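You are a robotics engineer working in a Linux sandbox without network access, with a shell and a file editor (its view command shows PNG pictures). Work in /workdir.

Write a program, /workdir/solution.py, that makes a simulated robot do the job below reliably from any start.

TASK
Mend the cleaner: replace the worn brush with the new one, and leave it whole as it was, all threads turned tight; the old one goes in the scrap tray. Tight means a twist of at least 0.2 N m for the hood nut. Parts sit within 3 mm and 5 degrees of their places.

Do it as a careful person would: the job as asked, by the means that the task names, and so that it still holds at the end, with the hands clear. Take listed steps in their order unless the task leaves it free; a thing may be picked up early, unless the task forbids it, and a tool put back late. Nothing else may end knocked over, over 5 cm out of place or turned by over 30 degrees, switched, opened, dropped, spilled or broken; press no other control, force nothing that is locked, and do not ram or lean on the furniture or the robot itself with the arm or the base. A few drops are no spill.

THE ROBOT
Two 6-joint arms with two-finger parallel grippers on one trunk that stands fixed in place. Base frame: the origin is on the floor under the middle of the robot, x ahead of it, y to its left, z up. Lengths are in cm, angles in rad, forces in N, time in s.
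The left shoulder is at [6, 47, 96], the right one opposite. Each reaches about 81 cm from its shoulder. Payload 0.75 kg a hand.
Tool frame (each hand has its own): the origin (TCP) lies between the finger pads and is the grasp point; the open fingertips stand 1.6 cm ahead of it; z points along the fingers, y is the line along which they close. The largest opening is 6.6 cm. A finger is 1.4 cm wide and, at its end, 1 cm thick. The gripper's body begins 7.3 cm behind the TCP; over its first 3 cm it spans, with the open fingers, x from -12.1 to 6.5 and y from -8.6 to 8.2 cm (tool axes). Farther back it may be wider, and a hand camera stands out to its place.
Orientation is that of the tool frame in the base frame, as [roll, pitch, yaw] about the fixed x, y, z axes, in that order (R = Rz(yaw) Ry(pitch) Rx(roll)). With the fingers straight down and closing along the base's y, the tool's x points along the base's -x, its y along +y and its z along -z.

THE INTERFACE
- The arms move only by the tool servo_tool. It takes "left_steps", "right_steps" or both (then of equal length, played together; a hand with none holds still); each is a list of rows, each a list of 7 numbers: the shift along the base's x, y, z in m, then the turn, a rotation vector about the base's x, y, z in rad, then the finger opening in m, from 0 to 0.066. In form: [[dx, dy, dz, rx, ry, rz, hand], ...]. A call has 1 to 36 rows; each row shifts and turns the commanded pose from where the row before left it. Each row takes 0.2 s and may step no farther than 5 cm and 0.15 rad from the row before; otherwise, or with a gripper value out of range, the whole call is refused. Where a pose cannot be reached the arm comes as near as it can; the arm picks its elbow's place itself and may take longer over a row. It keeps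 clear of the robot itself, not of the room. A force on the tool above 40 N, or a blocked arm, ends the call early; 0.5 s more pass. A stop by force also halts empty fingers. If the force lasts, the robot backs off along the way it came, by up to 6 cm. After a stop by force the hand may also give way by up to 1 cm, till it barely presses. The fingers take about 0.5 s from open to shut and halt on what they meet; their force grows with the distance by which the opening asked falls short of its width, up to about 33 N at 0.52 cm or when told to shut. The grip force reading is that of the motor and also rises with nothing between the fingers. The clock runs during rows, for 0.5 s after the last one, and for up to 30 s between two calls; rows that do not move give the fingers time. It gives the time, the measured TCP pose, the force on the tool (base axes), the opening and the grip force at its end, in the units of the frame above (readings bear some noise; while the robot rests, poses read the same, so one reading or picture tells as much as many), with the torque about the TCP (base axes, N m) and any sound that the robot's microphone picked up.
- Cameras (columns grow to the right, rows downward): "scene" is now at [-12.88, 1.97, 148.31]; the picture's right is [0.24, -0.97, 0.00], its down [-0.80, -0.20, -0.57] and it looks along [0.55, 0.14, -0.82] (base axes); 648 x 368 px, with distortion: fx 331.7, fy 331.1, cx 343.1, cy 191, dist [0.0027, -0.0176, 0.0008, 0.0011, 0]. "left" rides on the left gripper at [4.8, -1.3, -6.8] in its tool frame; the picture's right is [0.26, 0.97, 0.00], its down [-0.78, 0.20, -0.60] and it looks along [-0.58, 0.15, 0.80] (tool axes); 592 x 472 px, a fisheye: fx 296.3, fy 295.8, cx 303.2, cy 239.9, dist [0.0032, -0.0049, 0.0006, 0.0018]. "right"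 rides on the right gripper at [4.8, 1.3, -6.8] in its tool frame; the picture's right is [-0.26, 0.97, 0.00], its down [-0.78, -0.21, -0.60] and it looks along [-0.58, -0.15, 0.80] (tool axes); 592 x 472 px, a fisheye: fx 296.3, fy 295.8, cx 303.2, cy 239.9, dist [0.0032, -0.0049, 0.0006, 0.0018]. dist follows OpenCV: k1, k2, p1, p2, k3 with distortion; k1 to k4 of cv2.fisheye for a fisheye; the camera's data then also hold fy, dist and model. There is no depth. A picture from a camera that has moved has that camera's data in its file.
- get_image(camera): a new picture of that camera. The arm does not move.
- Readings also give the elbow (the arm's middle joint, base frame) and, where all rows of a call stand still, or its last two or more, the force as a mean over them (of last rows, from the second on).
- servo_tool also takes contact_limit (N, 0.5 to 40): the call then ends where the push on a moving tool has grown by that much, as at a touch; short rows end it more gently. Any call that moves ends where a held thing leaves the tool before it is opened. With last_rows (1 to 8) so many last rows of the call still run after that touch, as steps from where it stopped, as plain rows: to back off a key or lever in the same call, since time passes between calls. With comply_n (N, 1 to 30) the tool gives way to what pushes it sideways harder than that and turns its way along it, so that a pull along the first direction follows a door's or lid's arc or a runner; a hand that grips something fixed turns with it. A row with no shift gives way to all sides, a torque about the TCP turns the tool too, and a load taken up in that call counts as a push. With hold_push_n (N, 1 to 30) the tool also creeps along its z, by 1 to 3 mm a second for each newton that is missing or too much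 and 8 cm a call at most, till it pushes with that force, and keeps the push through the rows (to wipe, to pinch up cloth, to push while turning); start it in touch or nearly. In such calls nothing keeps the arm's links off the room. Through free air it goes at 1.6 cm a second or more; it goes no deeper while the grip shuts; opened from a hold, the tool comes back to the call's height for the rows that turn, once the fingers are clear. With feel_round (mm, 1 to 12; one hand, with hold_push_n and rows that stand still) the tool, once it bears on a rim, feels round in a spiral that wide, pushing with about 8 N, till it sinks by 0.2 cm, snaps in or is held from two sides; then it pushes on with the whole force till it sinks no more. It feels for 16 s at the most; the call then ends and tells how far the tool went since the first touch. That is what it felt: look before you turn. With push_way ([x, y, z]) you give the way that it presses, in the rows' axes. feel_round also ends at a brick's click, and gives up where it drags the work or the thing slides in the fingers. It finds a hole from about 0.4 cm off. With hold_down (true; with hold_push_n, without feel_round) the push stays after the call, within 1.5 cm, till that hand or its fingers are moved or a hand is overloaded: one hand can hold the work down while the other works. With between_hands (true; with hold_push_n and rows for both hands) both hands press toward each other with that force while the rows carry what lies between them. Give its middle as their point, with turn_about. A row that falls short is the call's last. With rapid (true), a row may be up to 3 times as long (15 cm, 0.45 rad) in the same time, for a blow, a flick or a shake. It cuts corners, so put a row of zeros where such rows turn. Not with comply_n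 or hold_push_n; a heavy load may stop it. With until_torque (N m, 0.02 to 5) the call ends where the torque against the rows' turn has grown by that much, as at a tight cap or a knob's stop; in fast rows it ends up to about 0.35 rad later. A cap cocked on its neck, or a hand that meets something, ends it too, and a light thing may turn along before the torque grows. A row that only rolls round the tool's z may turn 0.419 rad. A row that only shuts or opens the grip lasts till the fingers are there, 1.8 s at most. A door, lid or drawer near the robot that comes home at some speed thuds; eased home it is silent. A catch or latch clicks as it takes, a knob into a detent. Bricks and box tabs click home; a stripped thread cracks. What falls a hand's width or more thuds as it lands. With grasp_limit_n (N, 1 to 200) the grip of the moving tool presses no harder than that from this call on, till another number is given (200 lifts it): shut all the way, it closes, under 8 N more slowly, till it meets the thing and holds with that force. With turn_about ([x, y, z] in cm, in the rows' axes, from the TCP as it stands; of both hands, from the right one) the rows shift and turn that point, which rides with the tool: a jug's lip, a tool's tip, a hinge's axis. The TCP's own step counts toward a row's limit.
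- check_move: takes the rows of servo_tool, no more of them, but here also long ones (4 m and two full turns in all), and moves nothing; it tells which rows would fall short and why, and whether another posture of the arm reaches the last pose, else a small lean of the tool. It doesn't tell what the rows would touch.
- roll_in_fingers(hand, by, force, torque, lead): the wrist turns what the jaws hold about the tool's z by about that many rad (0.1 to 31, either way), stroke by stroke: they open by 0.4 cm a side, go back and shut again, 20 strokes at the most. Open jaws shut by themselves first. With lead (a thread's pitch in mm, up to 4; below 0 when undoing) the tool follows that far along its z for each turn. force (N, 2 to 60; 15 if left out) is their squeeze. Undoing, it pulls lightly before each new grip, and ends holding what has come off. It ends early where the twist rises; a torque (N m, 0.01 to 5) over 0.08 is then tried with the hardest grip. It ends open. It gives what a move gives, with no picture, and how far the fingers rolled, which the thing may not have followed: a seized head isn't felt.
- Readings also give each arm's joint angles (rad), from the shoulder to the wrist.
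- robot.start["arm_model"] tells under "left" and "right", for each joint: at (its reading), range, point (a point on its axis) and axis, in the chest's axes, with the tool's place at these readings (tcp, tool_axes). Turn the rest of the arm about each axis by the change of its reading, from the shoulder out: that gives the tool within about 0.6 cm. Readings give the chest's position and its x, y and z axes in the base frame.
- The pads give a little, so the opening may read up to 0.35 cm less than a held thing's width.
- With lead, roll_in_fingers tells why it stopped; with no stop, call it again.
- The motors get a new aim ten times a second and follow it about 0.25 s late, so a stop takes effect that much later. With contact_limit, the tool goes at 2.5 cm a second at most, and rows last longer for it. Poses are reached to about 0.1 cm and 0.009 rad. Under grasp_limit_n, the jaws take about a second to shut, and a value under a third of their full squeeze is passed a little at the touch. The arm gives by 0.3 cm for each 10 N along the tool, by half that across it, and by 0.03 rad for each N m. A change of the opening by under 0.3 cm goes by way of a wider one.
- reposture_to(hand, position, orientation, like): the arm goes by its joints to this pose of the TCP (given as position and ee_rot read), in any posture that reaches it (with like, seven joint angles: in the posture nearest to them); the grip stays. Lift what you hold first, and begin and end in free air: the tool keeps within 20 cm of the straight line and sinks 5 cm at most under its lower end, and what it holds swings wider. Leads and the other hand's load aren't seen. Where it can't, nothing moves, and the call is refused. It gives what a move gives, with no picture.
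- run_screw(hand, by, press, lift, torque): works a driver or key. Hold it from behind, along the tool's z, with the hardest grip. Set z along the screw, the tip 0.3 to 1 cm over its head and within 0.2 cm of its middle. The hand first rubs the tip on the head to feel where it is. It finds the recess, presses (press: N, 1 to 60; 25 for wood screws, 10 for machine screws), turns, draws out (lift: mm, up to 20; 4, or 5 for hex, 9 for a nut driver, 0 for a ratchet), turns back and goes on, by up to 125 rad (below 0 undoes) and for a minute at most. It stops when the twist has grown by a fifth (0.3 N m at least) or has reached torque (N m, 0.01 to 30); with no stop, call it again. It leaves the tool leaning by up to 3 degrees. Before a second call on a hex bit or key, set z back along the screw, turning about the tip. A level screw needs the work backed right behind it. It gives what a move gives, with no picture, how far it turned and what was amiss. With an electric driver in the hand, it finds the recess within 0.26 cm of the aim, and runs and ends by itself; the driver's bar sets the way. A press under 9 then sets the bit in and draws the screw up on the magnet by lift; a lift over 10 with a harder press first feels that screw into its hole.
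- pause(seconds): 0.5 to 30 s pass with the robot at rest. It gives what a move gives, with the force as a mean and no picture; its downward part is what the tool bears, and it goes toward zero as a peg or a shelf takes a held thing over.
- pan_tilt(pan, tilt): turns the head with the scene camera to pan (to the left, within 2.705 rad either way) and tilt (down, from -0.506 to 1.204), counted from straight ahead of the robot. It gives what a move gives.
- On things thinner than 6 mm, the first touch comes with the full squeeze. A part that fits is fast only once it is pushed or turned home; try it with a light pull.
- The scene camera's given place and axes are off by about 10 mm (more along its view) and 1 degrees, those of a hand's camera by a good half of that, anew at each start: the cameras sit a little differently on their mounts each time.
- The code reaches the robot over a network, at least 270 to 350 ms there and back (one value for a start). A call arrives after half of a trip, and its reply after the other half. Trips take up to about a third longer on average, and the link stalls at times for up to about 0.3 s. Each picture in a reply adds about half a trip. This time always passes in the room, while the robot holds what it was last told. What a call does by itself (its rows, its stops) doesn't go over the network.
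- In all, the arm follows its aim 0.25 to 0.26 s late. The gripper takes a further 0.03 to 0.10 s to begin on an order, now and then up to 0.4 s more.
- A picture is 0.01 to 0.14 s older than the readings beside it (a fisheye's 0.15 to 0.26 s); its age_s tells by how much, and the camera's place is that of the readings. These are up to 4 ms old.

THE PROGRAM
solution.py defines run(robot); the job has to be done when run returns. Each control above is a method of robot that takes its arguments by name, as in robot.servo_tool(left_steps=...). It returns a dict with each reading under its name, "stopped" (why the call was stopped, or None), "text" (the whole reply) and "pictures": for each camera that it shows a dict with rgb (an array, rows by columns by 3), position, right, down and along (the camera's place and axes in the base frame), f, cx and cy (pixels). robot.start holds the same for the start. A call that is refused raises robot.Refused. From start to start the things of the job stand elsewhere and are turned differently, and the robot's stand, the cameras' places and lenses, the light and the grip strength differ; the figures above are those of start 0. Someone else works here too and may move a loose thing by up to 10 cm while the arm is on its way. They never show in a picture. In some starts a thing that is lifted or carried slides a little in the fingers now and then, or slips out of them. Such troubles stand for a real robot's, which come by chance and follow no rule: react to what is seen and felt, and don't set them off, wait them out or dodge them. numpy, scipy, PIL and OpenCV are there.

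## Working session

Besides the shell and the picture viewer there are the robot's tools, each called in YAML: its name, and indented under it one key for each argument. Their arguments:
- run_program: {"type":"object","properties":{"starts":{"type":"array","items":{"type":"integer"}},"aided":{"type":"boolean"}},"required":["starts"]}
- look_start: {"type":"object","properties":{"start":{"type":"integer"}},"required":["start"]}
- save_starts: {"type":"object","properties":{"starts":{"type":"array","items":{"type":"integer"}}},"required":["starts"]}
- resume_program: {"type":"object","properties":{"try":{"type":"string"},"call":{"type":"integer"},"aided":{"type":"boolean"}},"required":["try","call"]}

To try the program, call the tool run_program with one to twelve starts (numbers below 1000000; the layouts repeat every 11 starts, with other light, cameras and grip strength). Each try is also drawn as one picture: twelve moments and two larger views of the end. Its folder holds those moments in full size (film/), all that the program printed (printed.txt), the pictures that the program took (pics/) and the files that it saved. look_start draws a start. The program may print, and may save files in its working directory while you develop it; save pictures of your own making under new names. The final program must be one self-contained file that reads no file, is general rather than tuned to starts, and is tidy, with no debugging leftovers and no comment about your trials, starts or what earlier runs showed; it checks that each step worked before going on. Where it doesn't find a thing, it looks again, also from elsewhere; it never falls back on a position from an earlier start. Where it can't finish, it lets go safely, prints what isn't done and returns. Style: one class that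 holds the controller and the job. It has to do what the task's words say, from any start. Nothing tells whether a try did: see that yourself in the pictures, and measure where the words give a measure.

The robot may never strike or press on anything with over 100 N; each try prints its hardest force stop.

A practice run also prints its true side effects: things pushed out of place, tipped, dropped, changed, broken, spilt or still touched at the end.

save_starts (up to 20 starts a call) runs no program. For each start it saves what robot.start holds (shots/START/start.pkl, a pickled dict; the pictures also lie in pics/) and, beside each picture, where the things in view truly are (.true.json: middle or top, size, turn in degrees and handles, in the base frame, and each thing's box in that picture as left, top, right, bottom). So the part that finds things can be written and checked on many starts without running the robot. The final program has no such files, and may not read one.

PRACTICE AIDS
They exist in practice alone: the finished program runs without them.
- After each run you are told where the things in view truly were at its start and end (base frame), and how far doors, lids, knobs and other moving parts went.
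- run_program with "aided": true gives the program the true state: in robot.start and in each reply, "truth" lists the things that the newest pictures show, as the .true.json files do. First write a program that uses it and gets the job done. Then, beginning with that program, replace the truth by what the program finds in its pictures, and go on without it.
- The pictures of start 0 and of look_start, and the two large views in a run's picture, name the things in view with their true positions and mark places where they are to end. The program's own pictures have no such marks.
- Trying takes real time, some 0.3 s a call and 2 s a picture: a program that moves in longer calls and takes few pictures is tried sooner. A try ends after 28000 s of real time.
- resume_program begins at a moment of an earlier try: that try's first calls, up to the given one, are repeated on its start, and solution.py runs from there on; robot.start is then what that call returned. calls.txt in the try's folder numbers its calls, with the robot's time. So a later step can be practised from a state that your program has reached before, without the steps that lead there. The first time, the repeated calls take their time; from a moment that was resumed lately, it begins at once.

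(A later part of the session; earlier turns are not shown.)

```bash
cd /workdir/dev; cat dbg.py; cat off.py; ./sl 046_start114 190 300 220 | grep -vE "search|try " | head -90
```

```text
import os
os.environ.setdefault('OMP_NUM_THREADS','1')
import sys, json, pickle, time, traceback, functools, warnings
from mender import *
import mender
np.set_printoptions(precision=2, suppress=True, linewidth=220)
CFG=json.load(open('/workdir/dev/cfg.json')) if os.path.exists('/workdir/dev/cfg.json') else {}
class Proxy:
    def __init__(s,r): s._r=r; s.calls=0; s.start=r.start; s.Refused=r.Refused; s.truth={}; s.on=None
    def __getattr__(s,n):
        f=getattr(s._r,n)
        def g(*a,**k):
            s.calls+=1; out=f(*a,**k)
            if s.on: s.on(n,k,out)
            return out
        return g
def xyz(p,inv_ok=False): return np.r_[p[:3,3],np.degrees(np.arctan2(p[1,0],p[0,0]) if abs(p[2,2])>.5 else np.arctan2(p[1,2],p[0,2])),np.degrees(np.arccos(min(1,abs(p[2,2]))) if p[2,2]>-.9 or not inv_ok else np.arccos(p[2,2].clip(-1,1)))]
def overlay(m,pic,name):
    im=cv2.resize((255*(pic['rgb'][...,::-1]/255.)**0.8).astype(np.uint8),None,fx=1.5,fy=1.5,interpolation=cv2.INTER_CUBIC)
    sc=m.screens(pic)
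    for t in m.things:
        if not t.place: continue
        P=m.world_pose(t,pic); pts=m.visible_edges(pic,t,P,sc)[0]
        if not len(pts): continue
        for u in project(pic,apply(inv(pic['pose'])@P,pts)):
            q=(u+.5)*1.5-.5; cv2.circle(im,(int(q[0]*16),int(q[1]*16)),14,{'hand':(255,0,255),'bench':(0,255,255),'astray':(0,128,255)}.get(t.place,(0,255,0)),-1,cv2.LINE_AA,4)
    cv2.imwrite(name,im,[cv2.IMWRITE_JPEG_QUALITY,80])
class Dbg(Mender):
    depth=0; lastpic=None; step=0
    def __init__(s,robot):
        s.logf=open('log.txt','w'); os.makedirs('ov',exist_ok=True); p=Proxy(robot); p.on=s.on_call; s.seen={}
        if CFG.get('resume') and '/ov/' in CFG['resume']:
            import off; m,pic=off.load(CFG['resume']); s.__dict__.update(m.__dict__); p.calls=pic['n']; s.robot=p; s.reading=robot.start if 't' in robot.start else s.reading
        elif CFG.get('resume'):
            d=pickle.load(open(CFG['resume'],'rb')); p.calls=d.pop('calls'); p.start=d.pop('start'); s.__dict__.update(d); s.robot=p
            for t in s.things: vars(t).update(PARTS[t.kind])
        else: super().__init__(p)
    def say(s,*a): print(f"[{s.robot.calls:4d} {s.reading['t']:6.1f}]"+'  '*s.depth,*a,file=s.logf,flush=True)
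    def on_call(s,n,k,out):
        snd=[l for l in out.get('text','').split('\n') if any(w in l.lower() for w in('sound','thud','click','crack','heard'))]
        if out.get('stopped') or snd: s.say('!!',n,out.get('stopped'),snd)
        if CFG.get('truth'):
            seen={}
            for t in out.get('truth') or []:
                if 'centre' not in t or t['name'] in('leaflet','hold-down bar'): continue
                c=np.array(t['centre'],float); nm=t['name']
                if nm=='brush hood' and not hasattr(s,'W'): s.W=inv(upright(*np.round(c[:2],1),74,np.pi/4))
                if hasattr(s,'W'): seen.setdefault(nm,[]).append((*np.round(apply(s.W,c),2).tolist(),round((t['yaw']+135+180)%360-180,1),t.get('tilt')))
            for nm,v in seen.items():
                if s.seen.get(nm)!=v and 'solar' not in nm and not(s.held and s.held.kind.split()[-1] in nm and not CFG.get('truth')>1): s.say('   TRUE',nm,v)
                s.seen[nm]=v
    def state(s): return {k:v for k,v in s.__dict__.items() if k not in('robot','logf','lastpic','depth')}
    def ckpt(s):
        d=s.state(); d['calls']=s.robot.calls; d['start']={k:v for k,v in s.robot.start.items() if k!='pictures'}; pickle.dump(d,open(f'ck{s.step:02d}_{s.robot.calls}.pkl','wb')); s.say('== step',s.step)
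    def take_picture(s,camera='left'):
        pic=super().take_picture(camera); pic['n']=s.robot.calls
        if CFG.get('pkl',1):
            d=s.state(); d['pic']={k:v for k,v in pic.items() if k not in('tone','rgb')}; d['png']=cv2.imencode('.png',pic['rgb'])[1]
            d['things']=[{k:v for k,v in vars(t).items() if k!='pieces'} for t in s.things]; d['held']=[t is s.held for t in s.things]
            for k in('base','hood','guard','bridge','nuts','brushes','new_brush','tray','worn_brush'): d.pop(k)
            pickle.dump(d,open(f"ov/{pic['n']:04d}.pkl",'wb'))
        return pic
    def look(s,*a,**k):
        h=s.hand; pic=super().look(*a,**k); d=between(h,s.hand)
        s.say('look m=%.2f'%pic['match'],'hand',xyz(s.hand),'corr',d[:3],'%.1fdeg'%np.degrees(norm(d[3:])),*(['held m=%.2f'%s.held.match,s.held.pose[:3,3],np.degrees(between(DOWN,s.held.pose)[3:]) if not s.held.round else np.degrees(s.held.pose[:2,2]),'at',xyz(s.world_pose(s.held))] if s.held else []))
        overlay(s,pic,f"ov/{pic['n']:04d}.jpg"); return pic
    def spot(s,thing,pic,*a,**k):
        r=super().spot(thing,pic,*a,**k); s.say('spot',thing.kind,r,thing.place,'m=%.2f'%getattr(thing,'match',0),xyz(thing.pose,True)); overlay(s,pic,f"ov/{pic['n']:04d}.jpg"); return r
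    def try_at(s,thing,place,pose,pic):
        r=super().try_at(thing,place,pose,pic)
        if r>.6 and thing.fallen or r<.75 and not thing.fallen: s.say('try',thing.kind,place,'m=%.2f'%r,xyz(thing.pose))
        return r
    def fit_cleaner(s,pic,*a,**k):
        r=super().fit_cleaner(pic,*a,**k)
        if k or pic['model']!='fisheye': s.say('fitc m=%.2f'%pic['match'],pic['pose'][:3,3]); overlay(s,pic,f"ov/{pic['n']:04d}.jpg")
        return r
    def search(s,*a,**k):
        t=time.process_time(); r=super().search(*a,**k); s.say('search',len(r),xyz(r[0]) if r else None,'%.1fs'%(time.process_time()-t)); return r
    def follow(s,path,free=True):
        try: super().follow(path,free)
        finally:
            G=s.kinematics(path[-1])[0]; s.say('move' if free else 'push',len(path),xyz(G),'err',between(G,s.hand)[:3],'dq',1e3*(s.joints-path[-1]),'F',np.array(s.reading['left_force']),'gap',s.reading['left_finger_gap'])
    def roll(s,angle,*a,**k):
        r=super().roll(angle,*a,**k); s.say('roll',angle,k,'->%.3f'%s.joints[5],xyz(s.hand),'twist %.2f'%s.twist(),'gap',s.reading['left_finger_gap']); return r
    def set_fingers(s,o,*k):
        super().set_fingers(o,*k); s.say('fingers',o,k,s.reading['left_finger_gap'],s.reading['left_finger_force'],xyz(s.hand))
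    def comes_off(s,nut,grip):
        z=s.hand[2,3]; r=super().comes_off(nut,grip); s.say('pull',r,'rise %.2f'%(s.hand[2,3]-z),'F',s.reading['left_force']); return r
    drop_at=None; carried=0
    def note(s,thing,place,pose):
        if place=='hand' and s.held is None and CFG.get('drop'):
            if not hasattr(s,'rng'): s.rng=np.random.default_rng(int(abs(s.robot.start['left_position'][0]*1e4+s.mount[0,3]*1e6))+CFG.get('seed',0))
            p=CFG['drop'].get(thing.kind,CFG['drop'].get('all',0))
            s.drop_at=s.rng.uniform(*CFG.get('span',(1,40))) if s.rng.random()<p and getattr(thing,'dropped_in',None)!=s.step else None; s.carried=0
        if place=='hand' and s.held is None and CFG.get('fling'):
            if not hasattr(s,'rng'): s.rng=np.random.default_rng(int(abs(s.robot.start['left_position'][0]*1e4+s.mount[0,3]*1e6))+CFG.get('seed',0))
            s.fling=s.rng.random()<CFG['fling'].get(thing.kind,CFG['fling'].get('all',0)) and getattr(thing,'dropped_in',None)!=s.step and not (thing.kind=='nut' and s.step>11 and thing.place=='cleaner')
        super().note(thing,place,pose)
    fling=False
    def rise(s):
        super().rise()
        if s.held and s.fling:
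            s.fling=False; t=s.held; t.dropped_in=s.step; h=s.hand; a=s.rng.uniform(0,2*np.pi); d=s.rng.uniform(0,CFG.get('kick',3))
            tilt=s.rng.normal(0,.1,2)*(t.kind!='hood' or .4)
            try: s.glide(moved(h,np.r_[d*np.cos(a),d*np.sin(a),0,tilt,0]),free=False)
            except RuntimeError: pass
            s.say('DROP',t.kind,'after %.1f'%d,'at',xyz(s.world_pose(t)))
            s.set_fingers(t.width+1); s.set_fingers(0); s.held=None; s.glide(h,free=False); s.held=t
            raise RuntimeError(f'the {t.kind} left the fingers')
    def send(s,commands,**k):
        if s.held and s.drop_at is not None:
            p=s.forward(s.command)[0][:3,3]
            for i,c in enumerate(commands):
                q=s.forward(c)[0][:3,3]; s.carried+=norm(q-p)*(i>0); p=q
                if s.carried>s.drop_at and 0<i<len(commands)-3:
                    s.drop_at=None; rows=[]; s.held.dropped_in=s.step
                    for j,s.command in enumerate(commands[max(0,0):i+3]):
                        aim=s.aim_for(s.command); st,s.aim=between(s.aim,aim),aim
                        rows.append([*(st[:3]/100).tolist(),*st[3:].tolist(),min(6.6,s.held.width+.5)/100 if j>=i else 0.])
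                    for f in range(0,len(rows),36): s.reading=s.robot.servo_tool(left_steps=rows[f:f+36])
                    s.say('DROP',s.held.kind,'after %.1f'%s.carried,'at',xyz(s.kinematics(commands[i])[0]@s.held.pose)); s.set_fingers(0); return False
        return super().send(commands,**k)
    def steps(s):
        def wrap(i,f):
            def g(*a):
                if s.began!=i: s.began=s.step=i; s.ckpt()
                return f(*a)
            return g
        s.began=-1
        return [(d,wrap(i,f),*a) for i,(d,f,*a) in enumerate(super().steps())][s.step:CFG.get('until',99)]
    def withdraw(s):
        s.say('== withdraw'); super().withdraw()
def traced(name):
    def g(s,*a,**k):
        s.say('>',name,*[x.kind for x in a if hasattr(x,'kind')]); s.depth+=1
        try: r=getattr(super(Dbg,s),name)(*a,**k)
        finally: s.depth-=1
        if name=='calibrate_camera': s.say('mount',s.mount[:3,3],cv2.Rodrigues(s.mount[:3,:3])[0].ravel().round(4).tolist())
        if name.startswith('sight'): s.say('stand',r,xyz(inv(s.stand)))
        if name=='tell_worn_brush': s.say('worn',xyz(s.worn_brush.home))
        return r
    setattr(Dbg,name,g)
for n in 'make_room drag park calibrate_camera sight_cleaner_from_head sight_cleaner_from_hand scene_view find plan_parking pick put_down scrap align fit_on unscrew start_thread tell_worn_brush tighten turn_tight'.split():
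    if hasattr(Mender,n): traced(n)
def run(robot):
    t=time.time(); m=Dbg(robot)
    def shout(x): m.say('MISHAP' if x.startswith('Try') else 'SAYS',x); print(x[:150])
    mender.print=shout
    try:
        if CFG.get('exp'):
            import importlib; importlib.import_module(CFG['exp']).go(m)
        else: m.mend()
    except Exception as e:
        m.say(traceback.format_exc()); print('FAILED at step',m.step,repr(e))
    print('calls',m.robot.calls,'t',m.reading['t'],'real %.0f'%(time.time()-t),'cpu %.0f'%time.process_time())
import sys,pickle,glob; sys.path.insert(0,'/workdir/dev')
from mender import *
from dbg import overlay,xyz
def load(f,cls=Mender):
    d=pickle.load(open(f,'rb')); m=cls.__new__(cls); pic=d.pop('pic'); pic['rgb']=cv2.imdecode(d.pop('png'),1); pic['tone']=np.sqrt(pic['rgb'].astype(np.float32)/255+.01)
    th=[SimpleNamespace(**{**t,**PARTS[t['kind']]}) for t in d['things']]; held=[t for t,h in zip(th,d['held']) if h]
    m.__dict__.update(d); m.things=th; m.held=held[0] if held else None
    m.base,m.hood,m.guard,m.bridge=th[:4]; m.nuts=th[4:6]; m.brushes=th[6:8]; m.new_brush,m.tray=th[8:10]
    for t in th:
        if not hasattr(t,'prior'): t.prior=t.pose
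        if not hasattr(t,'fallen'): t.fallen=False
    m.worn_brush=next((t for t in th if t.kind=='worn brush'),None)
    pic.setdefault('cast',np.zeros(3,np.float32))
    if not hasattr(m,'casts'): m.casts={'left':pic['cast'],'scene':pic['cast']}
    if not hasattr(m,'foreign'): m.foreign=np.zeros(len(BENCH),bool)
    return m,pic
[190 477.2] move 3 [0.35 0.03 12.17 -179.99 0.01] err [0.06 -0.08 0.23] F [-10.1 7. -2.1] gap 4.74
[191 479.4] move 3 [0.35 0.03 12.17 -179.99 0.01] err [0.06 -0.08 0.23] F [2.3 -1.5 0.2] gap 4.74
[192 481.7] move 3 [0.35 0.03 12.17 -179.99 0.01] err [0.05 -0.04 0.05] F [-8.9 8.3 -1.9] gap 4.74
[193 483.7] fingers 0 (10,) 3.2 9.7 [0.41 -0.01 12.23 179.94 0.25]
[194 486.4] push 5 [0.4 0.03 16.41 179.97 1.49] err [0.04 -0.02 -0.1 ] F [6.8 -5.4 0.5] gap 3.2
[195 486.4] look m=0.50 hand [0.45 0.02 16.31 179.91 1.35] corr [0. 0.01 -0. ] 0.0deg held m=0.94 [0.37 0. 1.89] [0.56 -0.25 -0.02] at [0.09 -0.02 14.42 -0.07 1.96]
[195 486.4] > park guard
[196 486.4] spot tray True bench m=0.89 [-17.83 6.71 -0.13 90.75 0.23]
[196 486.4] spot brush True bench m=0.91 [-6.05 9.29 0.01 -0.01 0.04]
[196 486.4] > put_down
[197 492.6] move 9 [20.29 5.14 16.54 -179.84 5. ] err [0.07 -0.01 0.22] F [11.9 -3.6 1.4] gap 3.2
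[198 495.8] move 7 [20.36 5.01 5.39 -180. 0.61] err [0.03 0.07 -0.15] F [12.5 -4.5 -0.8] gap 3.2
[199 495.8] look m=0.50 hand [20.38 5.08 5.24 -179.89 0.29] corr [0. 0. 0.] 0.0deg held m=0.94 [0.37 0. 1.88] [0.34 -0.73 0.04] at [20.02 5.08 3.36 0.08 1.05]
[200 500.5] push 9 [20.38 5.02 1.48 -179.94 0.63] err [-0.03 -0.04 0.34] F [1.6 -0.6 2.8] gap 3.2
[202 502.9] fingers 4.800000000000001 () 4.77 0.1 [20.4 4.89 2.2 -179.97 0.66]
[203 507.0] push 12 [20.35 4.97 16.2 -179.87 5.27] err [-0.12 -0.06 -0.39] F [19.9 -7. 1.5] gap 4.77
[204 507.0] look m=0.50 hand [20.23 4.91 15.81 179.91 4.99] corr [0. 0. 0.] 0.0deg
[204 507.0] spot guard True bench m=0.97 [20.03 4.76 0.17 0.03 0.07]
[204 507.0] == step 4
[204 507.0] > pick hood
[205 509.5] fingers 6.800000000000001 () 6.56 0.1 [20.29 5.04 15.8 -179.99 4.76]
[206 513.0] move 9 [0.35 0.03 16.2 -180. 1.34] err [-0. 0.04 -0.89] F [19.8 -15.6 -0.4] gap 6.56
[207 515.4] move 3 [0.35 0. 13.2 -180. 0. ] err [0.08 0.15 -0.42] F [15.9 -13.1 -0.5] gap 6.56
[208 515.4] look m=0.84 hand [0.34 0.12 12.73 179.85 0.56] corr [-0.09 -0.02 -0.05] 0.2deg
[209 518.8] move 4 [0.42 -0.08 9.87 179.93 0.03] err [-0.07 0.15 -0.24] F [3.9 -3.8 -3.2] gap 6.56
[210 521.1] move 3 [0.42 -0.08 9.87 179.93 0.03] err [0.07 0.01 0.17] F [10.4 -8.7 0.1] gap 6.56
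[211 521.1] TRUE brush hood [(-0.0, -0.14, 7.4, 0.0, 0)]
[211 523.1] fingers 0 (10,) 5.2 9.9 [0.48 -0.1 10.16 -179.9 0.05]
[212 523.1] !! servo_tool stopped in row 13 (left hand): the held thing left the tool; the commanded pose is now the measured one []
[212 523.1] TRUE fitted brush [(1.63, 0.07, 6.7, 0.0, 0)]
[212 523.1] TRUE bearing bridge [(-0.07, -0.07, 9.7, 0.0, 0)]
[212 526.5] push 9 [0.48 -0.09 20.5 -179.76 5.12] err [-0.16 0.01 -0.1 ] F [14.2 -11.7 2.1] gap 3.19
[212 526.5] MISHAP Trying again: the hood left the fingers.
[214 528.9] fingers 3.04 () 2.99 0.0 [0.33 -0.07 20.67 -179.93 5.12]
[214 528.9] > pick hood
[215 530.1] fingers 6.800000000000001 () 6.6 0.0 [0.33 -0.07 20.67 -179.93 5.12]
[215 530.1] > find hood
[216 530.1] look m=0.09 hand [0.33 -0.07 20.67 -179.93 5.12] corr [0. 0. 0.] 0.0deg
[216 530.1] spot guard True bench m=0.94 [19.87 4.68 0.07 -0.09 0.07]
[216 530.1] spot nut True bench m=0.93 [16.86 10.67 0.02 0. 0.02]
[216 530.1] spot nut True bench m=0.91 [21.81 10.7 0.03 -0. 0.04]
[216 530.1] spot brush True bench m=0.90 [-6.04 9.35 -0.03 -0.03 0.07]
[216 530.1] spot tray True bench m=0.50 [-18.03 6.69 -0.13 91.57 0.24]
[216 530.1] spot hood True astray m=0.86 [-0.05 0.74 5.74 -0.3 26.98]
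[217 546.5] move 3 [-0.1 -0.54 19.43 -179.97 5.22] err [0.05 0.02 -0.37] F [7. -5.8 -1.6] gap 6.6
[218 546.5] look m=0.50 hand [-0.04 -0.49 19.05 -179.73 4.62] corr [0. 0.02 -0.01] 0.1deg
[218 546.5] spot hood True astray m=0.81 [0.01 0.77 5.73 -0.26 26.95]
[219 570.6] move 13 [-1.42 -2.86 22.7 150.65 49.08] err [-0.11 -0.07 0.58] F [-0.7 0.5 -1. ] gap 6.6
[220 573.8] move 7 [-1.4 -2.94 14.51 152.03 46.75] err [-0.06 0.01 0.16] F [1.2 -2.3 -1.8] gap 6.6
[221 573.8] TRUE worn brush [(-1.77, 0.07, 6.7, 1.0, 0)]
[221 573.8] look m=0.36 hand [-1.46 -2.93 14.66 152.37 46.78] corr [0. 0. 0.] 0.0deg
[221 573.8] spot hood True astray m=0.79 [0.06 0.71 5.89 -0.41 26.4 ]
[222 597.1] move 6 [-1.3 -2.75 14.14 152.69 46.33] err [0.01 0.03 0.22] F [-1.4 1.3 -0.4] gap 6.6
[223 600.0] move 6 [-1.18 -1.85 11.59 153.23 45.86] err [-0.08 -0.07 0.28] F [5.2 -6.9 0.2] gap 6.6
[224 602.6] move 5 [-1.18 -1.85 11.59 153.23 45.86] err [0.02 0.03 0.1 ] F [5. -7.2 -1. ] gap 6.6
[225 602.6] TRUE brush hood [(-0.14, -0.85, 8.8, 0.0, 25)]
[225 604.3] fingers 0 (10,) 5.85 8.6 [-1.19 -1.8 11.88 153.56 45.75]
[226 605.3] fingers 0 (10,) 5.85 7.8 [-1.19 -1.82 11.94 153.66 45.75]
[226 605.3] MISHAP Trying again: the fingers missed the hood.
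[227 605.3] TRUE brush hood [(-0.14, -0.85, 8.9, 0.0, 25)]
[228 606.5] TRUE brush hood [(-0.14, -0.71, 8.7, 0.0, 26)]
[228 607.5] fingers 7.449999999999999 () 6.63 0.0 [-1.2 -1.82 11.92 153.77 45.7 ]
[229 611.0] push 9 [-1.2 -1.73 22.21 153.18 46.33] err [0.11 0.08 0.18] F [-5. 7.4 -2.6] gap 6.63
[229 611.0] > pick hood
[229 611.0] > find hood
[230 615.0] move 12 [0.02 -0.53 19.55 -179.97 5.38] err [0.1 -0.01 0.51] F [6.7 -5.9 2. ] gap 6.63
[231 615.0] look m=0.66 hand [0.12 -0.55 20.07 -180. 5.96] corr [-0. -0.01 0.01] 0.0deg
[231 615.0] spot hood True astray m=0.80 [0. 0.78 5.68 -0.18 27.11]
[232 637.5] move 13 [-1.43 -2.89 22.74 150.46 49.26] err [-0.01 0.1 -0.28] F [-5.3 7.7 -3.6] gap 6.63
[233 640.7] move 7 [-1.41 -2.96 14.46 151.89 46.88] err [-0.19 -0.01 -0.27] F [9.9 -14.5 -1.5] gap 6.63
[234 640.7] look m=0.25 hand [-1.6 -2.98 14.19 151.35 46.95] corr [0. 0. 0.] 0.0deg
[234 640.7] spot hood True astray m=0.73 [-0.02 0.81 5.83 -0.12 26.82]
[235 666.0] move 6 [-1.38 -2.71 14.07 152.52 46.43] err [0. -0.08 0.43] F [4.7 -9. 0.2] gap 6.63
[236 668.9] move 6 [-1.38 -2.71 14.07 152.52 46.43] err [-0.04 -0.01 0.25] F [-8.5 10.7 -1.3] gap 6.63
[237 672.0] move 6 [-1.27 -1.79 11.5 153.08 45.95] err [-0.01 0.02 0. ] F [7.7 -12.5 -1.9] gap 6.63
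[238 673.4] fingers 0 (10,) 6.05 8.8 [-1.29 -1.66 11.22 153.05 46.03]
[239 673.4] TRUE brush hood [(-0.14, -0.71, 8.7, 0.0, 25)]
[239 674.4] fingers 0 (10,) 6.05 7.9 [-1.29 -1.68 11.33 153.16 46.02]
[239 674.4] MISHAP Trying again: the fingers missed the hood.
[241 675.6] TRUE brush hood [(-0.14, -0.71, 8.7, 0.0, 26)]
[241 676.8] fingers 7.67 () 6.57 0.1 [-1.31 -1.59 11.24 153.14 45.89]
[242 680.5] push 10 [-1.31 -1.51 22.26 152.55 46.44] err [0.1 0.05 -0.05] F [-5.8 8.8 -2. ] gap 6.57
[242 680.5] > pick hood
[242 680.5] > find hood
[243 684.6] move 12 [-0.06 -0.46 19.5 -179.97 5.11] err [0.02 -0.07 0.39] F [0.2 -0.2 -0.5] gap 6.57
[244 684.6] look m=0.50 hand [-0.02 -0.52 19.89 -179.76 5.59] corr [0.03 0.01 -0.01] 0.0deg
[244 684.6] spot hood True astray m=0.82 [-0.07 0.77 5.72 -0.16 27.16]
[245 706.9] move 13 [-1.5 -2.89 22.74 150.43 49.25] err [0.1 0.01 -0.53] F [8.4 -14.1 -0.6] gap 6.57
[246 709.9] move 7 [-1.48 -2.97 14.5 151.86 46.88] err [-0. -0.12 0.07] F [7.2 -10.3 -0.7] gap 6.57
[247 709.9] look m=0.36 hand [-1.48 -3.09 14.58 152.26 46.97] corr [0. 0. 0.] 0.0deg
```

```bash
cd /workdir; ls runs/046_start114; ls runs/046_start114/ov | tail -40
```

```text
calls.txt
ck00_0.pkl
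ck01_21.pkl
ck02_103.pkl
ck03_184.pkl
ck04_204.pkl
film
film.png
log.txt
ov
pics
printed.txt
solution.py
0169.jpg
0169.pkl
0175.jpg
0175.pkl
0176.jpg
0176.pkl
0179.jpg
0179.pkl
0184.jpg
0184.pkl
0188.jpg
0188.pkl
0195.jpg
0195.pkl
0196.jpg
0196.pkl
0199.jpg
0199.pkl
0204.jpg
0204.pkl
0208.jpg
0208.pkl
0216.jpg
0216.pkl
0218.jpg
0218.pkl
0221.jpg
0221.pkl
0231.jpg
0231.pkl
0234.jpg
0234.pkl
0244.jpg
0244.pkl
0247.jpg
0247.pkl
0257.jpg
0257.pkl
0260.jpg
0260.pkl
```

View /workdir/runs/046_start114/ov/0218.jpg

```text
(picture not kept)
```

View /workdir/runs/046_start114/film.png

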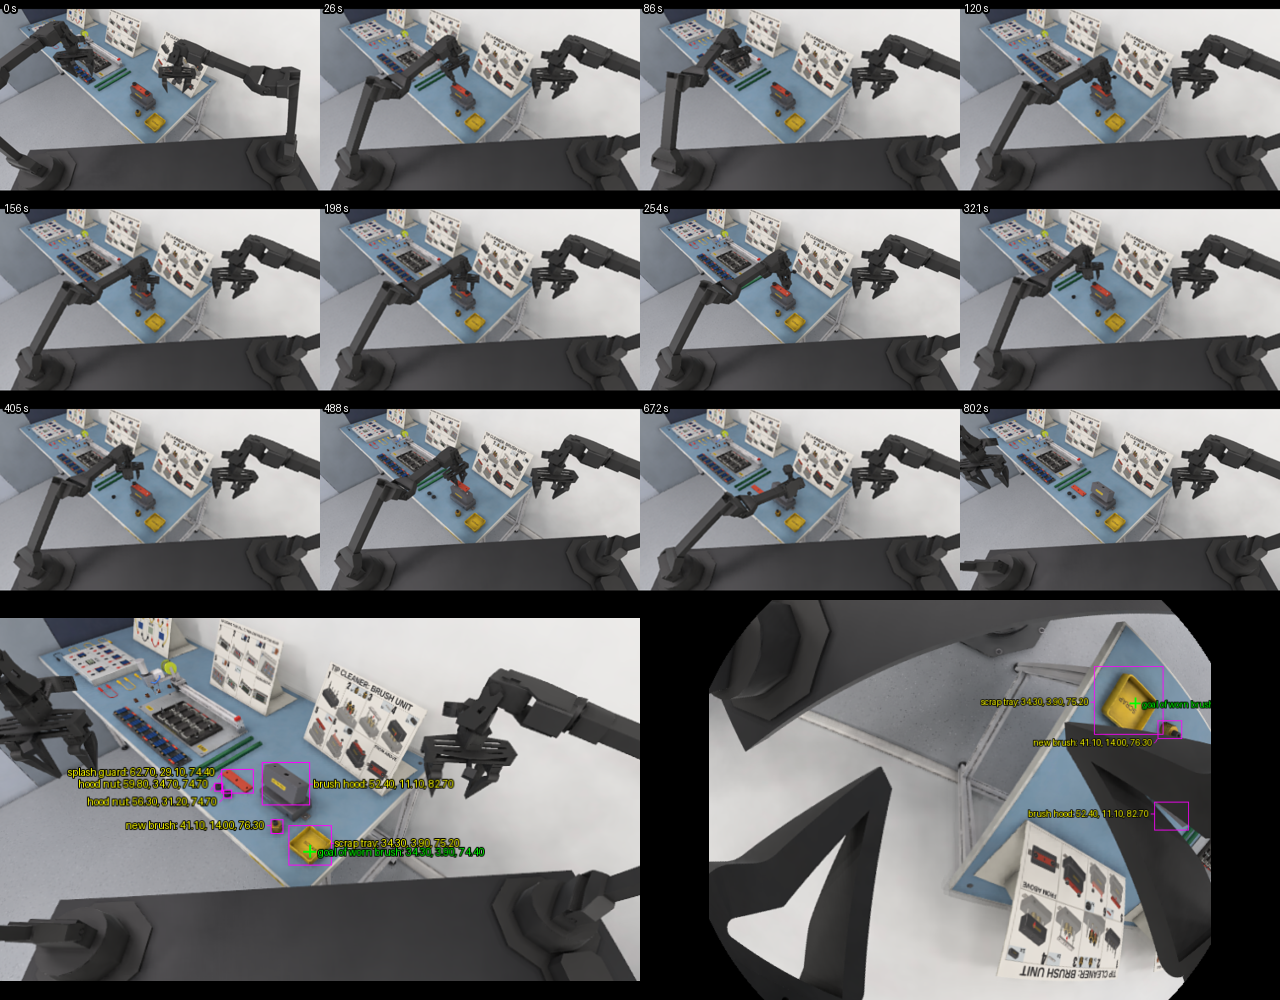

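```bash
cd /workdir/dev; ./sl 046_start140 396 430 200 | grep -vE "search|try " | head -50; echo ------; grep -n "MISHAP" ../runs/046_start129/log.txt | head; grep -n "TRUE brush hood" ../runs/046_start129/log.txt | tail -5
```

```text
[396 914.6] look m=0.50 hand [18.5 8.52 4. 179.92 0.07] corr [0. 0. 0.] 0.0deg
[396 914.6] spot guard True bench m=0.96 [18.1 8.75 -0.07 -0.03 0.05]
[397 917.9] move 3 [18.45 8.75 2.94 179.97 0.05] err [-0.09 0.03 0.21] F [0.7 -0.9 -1.1] gap 4.74
[398 920.4] move 3 [18.45 8.75 1.68 179.97 0.05] err [0.06 0.07 0.12] F [-1.8 0.6 -2.2] gap 4.74
[399 920.4] TRUE splash guard [(18.17, 8.56, 0.4, 0.0, 0)]
[399 922.6] fingers 0 (10,) 3.17 9.3 [18.52 8.72 1.99 -179.93 0.23]
[400 926.7] push 12 [18.52 8.72 16.68 -179.93 0.23] err [-0.05 -0.02 -0.19] F [0.6 -0.3 -1.8] gap 3.17
[401 926.7] look m=0.50 hand [18.47 8.7 16.49 -179.94 0.26] corr [0. 0. 0.] 0.0deg held m=0.89 [0.32 0. 1.92] [0.05 -0.16 0.1 ] at [18.15 8.71 14.56 -0.04 0.34]
[401 926.7] > fit_on guard
[402 926.7] !! servo_tool stopped in row 13 (left hand): the held thing left the tool; the commanded pose is now the measured one []
[402 930.8] move 9 [0.32 0.04 16.54 -179.88 1.32] err [0.02 -0.09 0.18] F [-12.8 9. -3.8] gap 1.98
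[402 930.8] MISHAP Trying again: the guard left the fingers.
[404 933.5] fingers 1.6 () 1.61 0.0 [0.29 -0.1 16.73 179.95 1.26]
[404 933.5] > pick guard
[405 934.7] fingers 4.800000000000001 () 4.79 0.1 [0.29 -0.1 16.73 179.95 1.26]
[405 934.7] > find guard
[406 934.7] look m=0.87 hand [0.22 -0.08 16.73 179.97 1.22] corr [-0.07 0.02 0. ] 0.1deg
[406 934.7] spot nut True bench m=0.50 [-17.31 8.75 0.06 -0. 0.04]
[406 934.7] spot nut True bench m=0.90 [15.85 2.8 0.01 -15. 0.04]
[406 934.7] spot worn brush True bench m=0.50 [-7.73 -9.48 0.45 49.77 0.22]
[406 934.7] spot tray True bench m=0.57 [-7.96 -9.3 0.17 -115.01 0.31]
[406 934.7] spot guard True astray m=0.94 [0.42 -13.04 1.11 8.58 10.74]
[407 941.8] move 10 [0.41 -12.37 15.97 -178.76 36.45] err [-0.22 0.07 -0.31] F [-5.6 4.7 -2.2] gap 4.79
[408 941.8] look m=0.53 hand [0.2 -12.3 15.67 -178.49 36.23] corr [0.01 -0.01 0.01] 0.0deg
[408 941.8] spot guard True astray m=0.86 [0.42 -12.85 1.29 7.69 10.87]
[408 941.8] > make_room guard
[408 941.8] > drag guard
[408 941.8] MISHAP Trying again: the hand has no room at the guard.
[410 951.4] fingers 4.800000000000001 () 4.79 0.1 [0.2 -12.34 15.75 -178.48 36.35]
[411 954.1] push 5 [0.2 -12.3 20.05 -178.33 38.71] err [-0.06 0.07 -0.55] F [0.3 0.9 -3.8] gap 4.79
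[411 954.1] > pick guard
[411 954.1] > find guard
[412 956.3] push 3 [0.13 -12.22 20.44 -178.39 38.71] err [-0.05 0.06 -0.49] F [-0.1 0.7 -1.5] gap 4.79
[413 958.8] move 4 [0.41 -12.17 15.97 -178.8 35.84] err [0.12 -0.18 0.51] F [-17.7 14.9 -1.5] gap 4.79
[414 958.8] look m=0.77 hand [0.51 -12.35 16.47 -179.04 36.03] corr [-0.01 0. -0.01] 0.0deg
[414 958.8] spot guard True astray m=0.85 [0.45 -12.88 1.32 7.61 11.16]
[414 958.8] > make_room guard
[414 958.8] > drag guard
[414 958.8] MISHAP Trying again: the hand has no room at the guard.
[416 969.3] fingers 4.800000000000001 () 4.79 0.0 [0.52 -12.42 16.92 -179.02 36.15]
[417 972.0] push 5 [0.51 -12.37 20.01 -178.81 39.02] err [-0.07 0.02 -0.45] F [4.8 -3.4 -0.3] gap 4.79
[417 972.0] > pick guard
[417 972.0] > find guard
[418 974.3] push 3 [0.44 -12.34 20.6 -178.81 39.32] err [-0.09 0.09 -0.95] F [12. -9.3 -0.6] gap 4.79
[419 976.8] move 4 [0.44 -12.2 15.97 -178.79 35.94] err [0.05 0.22 -0.61] F [12.8 -10.4 1. ] gap 4.79
[420 976.8] look m=0.53 hand [0.51 -11.98 15.38 -178.68 35.4 ] corr [0.01 0. 0.01] 0.0deg
[420 976.8] spot guard True astray m=0.96 [0.42 -12.81 1.22 7.81 11.12]
[420 976.8] > make_room guard
[420 976.8] > drag guard
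[420 976.8] MISHAP Trying again: the hand has no room at the guard.
------
432:[ 324  781.5] MISHAP Trying again: the hood left the fingers.
1102:[ 352 1061.1] MISHAP Trying again: the hood wasn't found.
1836:[ 381 1397.2] MISHAP Trying again: the hood wasn't found.
2457:[ 406 1659.5] MISHAP Trying again: the hood wasn't found.
2:[   1    0.0]    TRUE brush hood [(-0.0, -0.0, 7.3, 0.0, 0)]
242:[ 192  470.8]      TRUE brush hood [(-0.0, -0.0, 7.4, 0.0, 0)]
244:[ 193  473.1]      TRUE brush hood [(-0.0, -0.0, 7.3, 0.0, 0)]
271:[ 213  518.8]      TRUE brush hood [(-0.0, -0.0, 7.4, 0.0, 0)]
428:[ 323  775.4]      TRUE brush hood [(1.2, 9.69, 3.1, 0.0, 0)]
```

View /workdir/runs/046_start140/film.png

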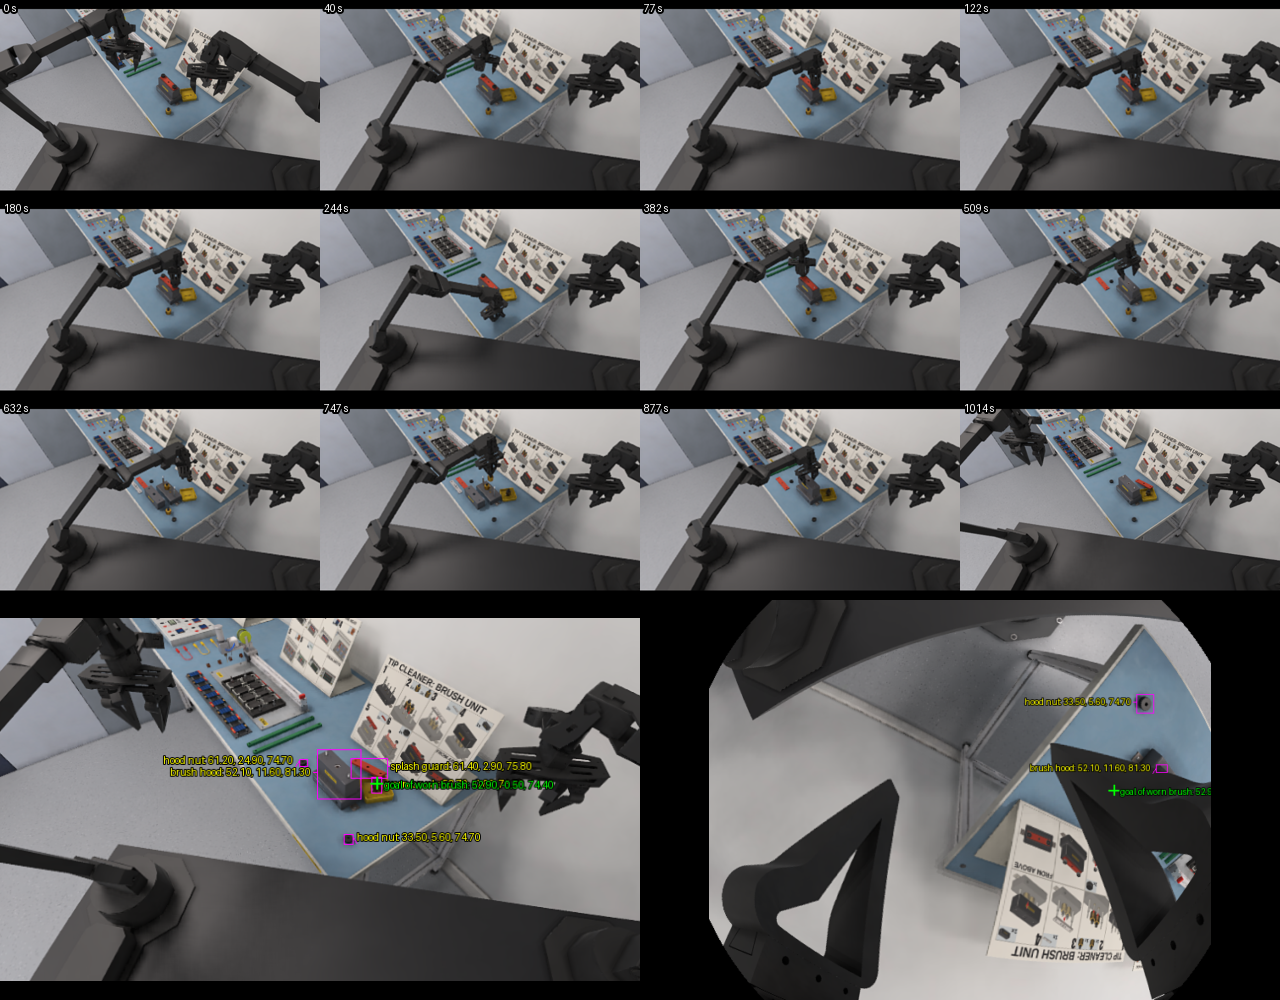

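View /workdir/runs/046_start129/film.png

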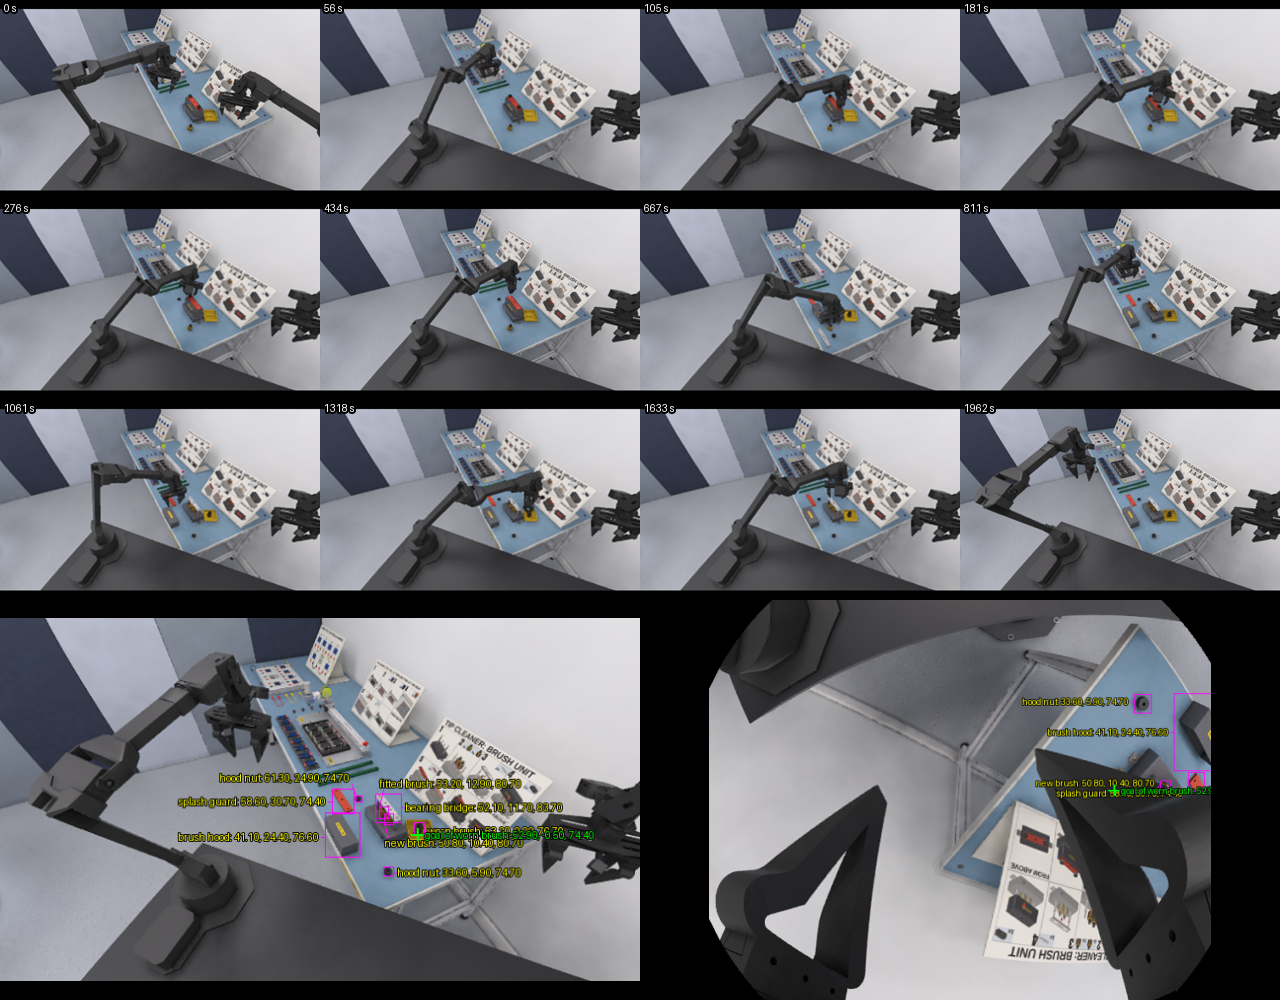

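```bash
cd /workdir; for d in runs/0[2-4]*_start*; do f=$d/log.txt; if [ -f $f ]; then if ! grep -q " DROP " $f; then n=$(grep -c "left the fingers" $f); if [ $n -gt 0 ]; then echo "$d $(awk '/== step/{s=$NF} /left the fingers/{for(i=1;i<=NF;i++) if($i=="left"){printf "%s@%s ", $(i-1), s}}' $f) | $(grep SAYS $f | cut -c15-90 | head -1)"; fi; fi; fi; done; grep -l "left the fingers" runs/042*/printed.txt; for r in 027 028 029 030 031 032 033 034 035 036 037 038 039 040 041 042; do echo -n "$r:$(ls -d runs/${r}_* 2>/dev/null | wc -l) "; done
```

```text
runs/025_start110 hood@4  | 
runs/027_start122 hood@4  | 
runs/027_start124 hood@10  | 
runs/027_start129 guard@3 brush@7  | 
runs/027_start132 hood@10  | 
runs/028_start124 guard@3 bridge@9  | 
runs/028_start129 bridge@9 hood@10  | 
runs/029_start110 bridge@5 nut@13  | 
runs/029_start114 hood@4  | 
runs/029_start124 bridge@5 bridge@9 guard@11  | 
runs/029_start125 brush@7 brush@7  | 
runs/029_start132 bridge@9 bridge@9  | 
runs/030_start139 guard@3  | 
runs/030_start140 hood@4 brush@6  | 
runs/030_start141 bridge@6  | 
runs/030_start145 brush@6  | 
runs/030_start147 bridge@5  | 
runs/030_start148 hood@6  | 
runs/030_start159 brush@6  | 
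runs/037_start160 brush@1  | 
runs/037_start162 brush@1  | 
runs/040_start152 brush@0  | 
runs/041_start165 brush@8  | 
runs/041_start168 brush@7  | 
runs/041_start171 hood@4  | 
runs/046_start114 hood@4  | SAYS Stopped: the fingers missed the hood. Not done: take off the hood; take
runs/046_start122 bridge@9  | SAYS The cleaner is mended.
runs/046_start125 brush@7 brush@8  | SAYS The cleaner is mended.
runs/046_start129 hood@10  | SAYS Stopped: the hood wasn't found. Not done: fit the hood; fit the guard; 
runs/046_start132 brush@7  | SAYS The cleaner is mended.
runs/046_start140 brush@8 guard@11  | SAYS Stopped: the hand has no room at the guard. Not done: fit the guard; sc
runs/046_start168 brush@7  | SAYS The cleaner is mended.
runs/042_start303/printed.txt
runs/042_start310/printed.txt
027:12 028:4 029:12 030:12 031:0 032:0 033:0 034:0 035:0 036:12 037:12 038:12 039:1 040:12 041:12 042:12 
```

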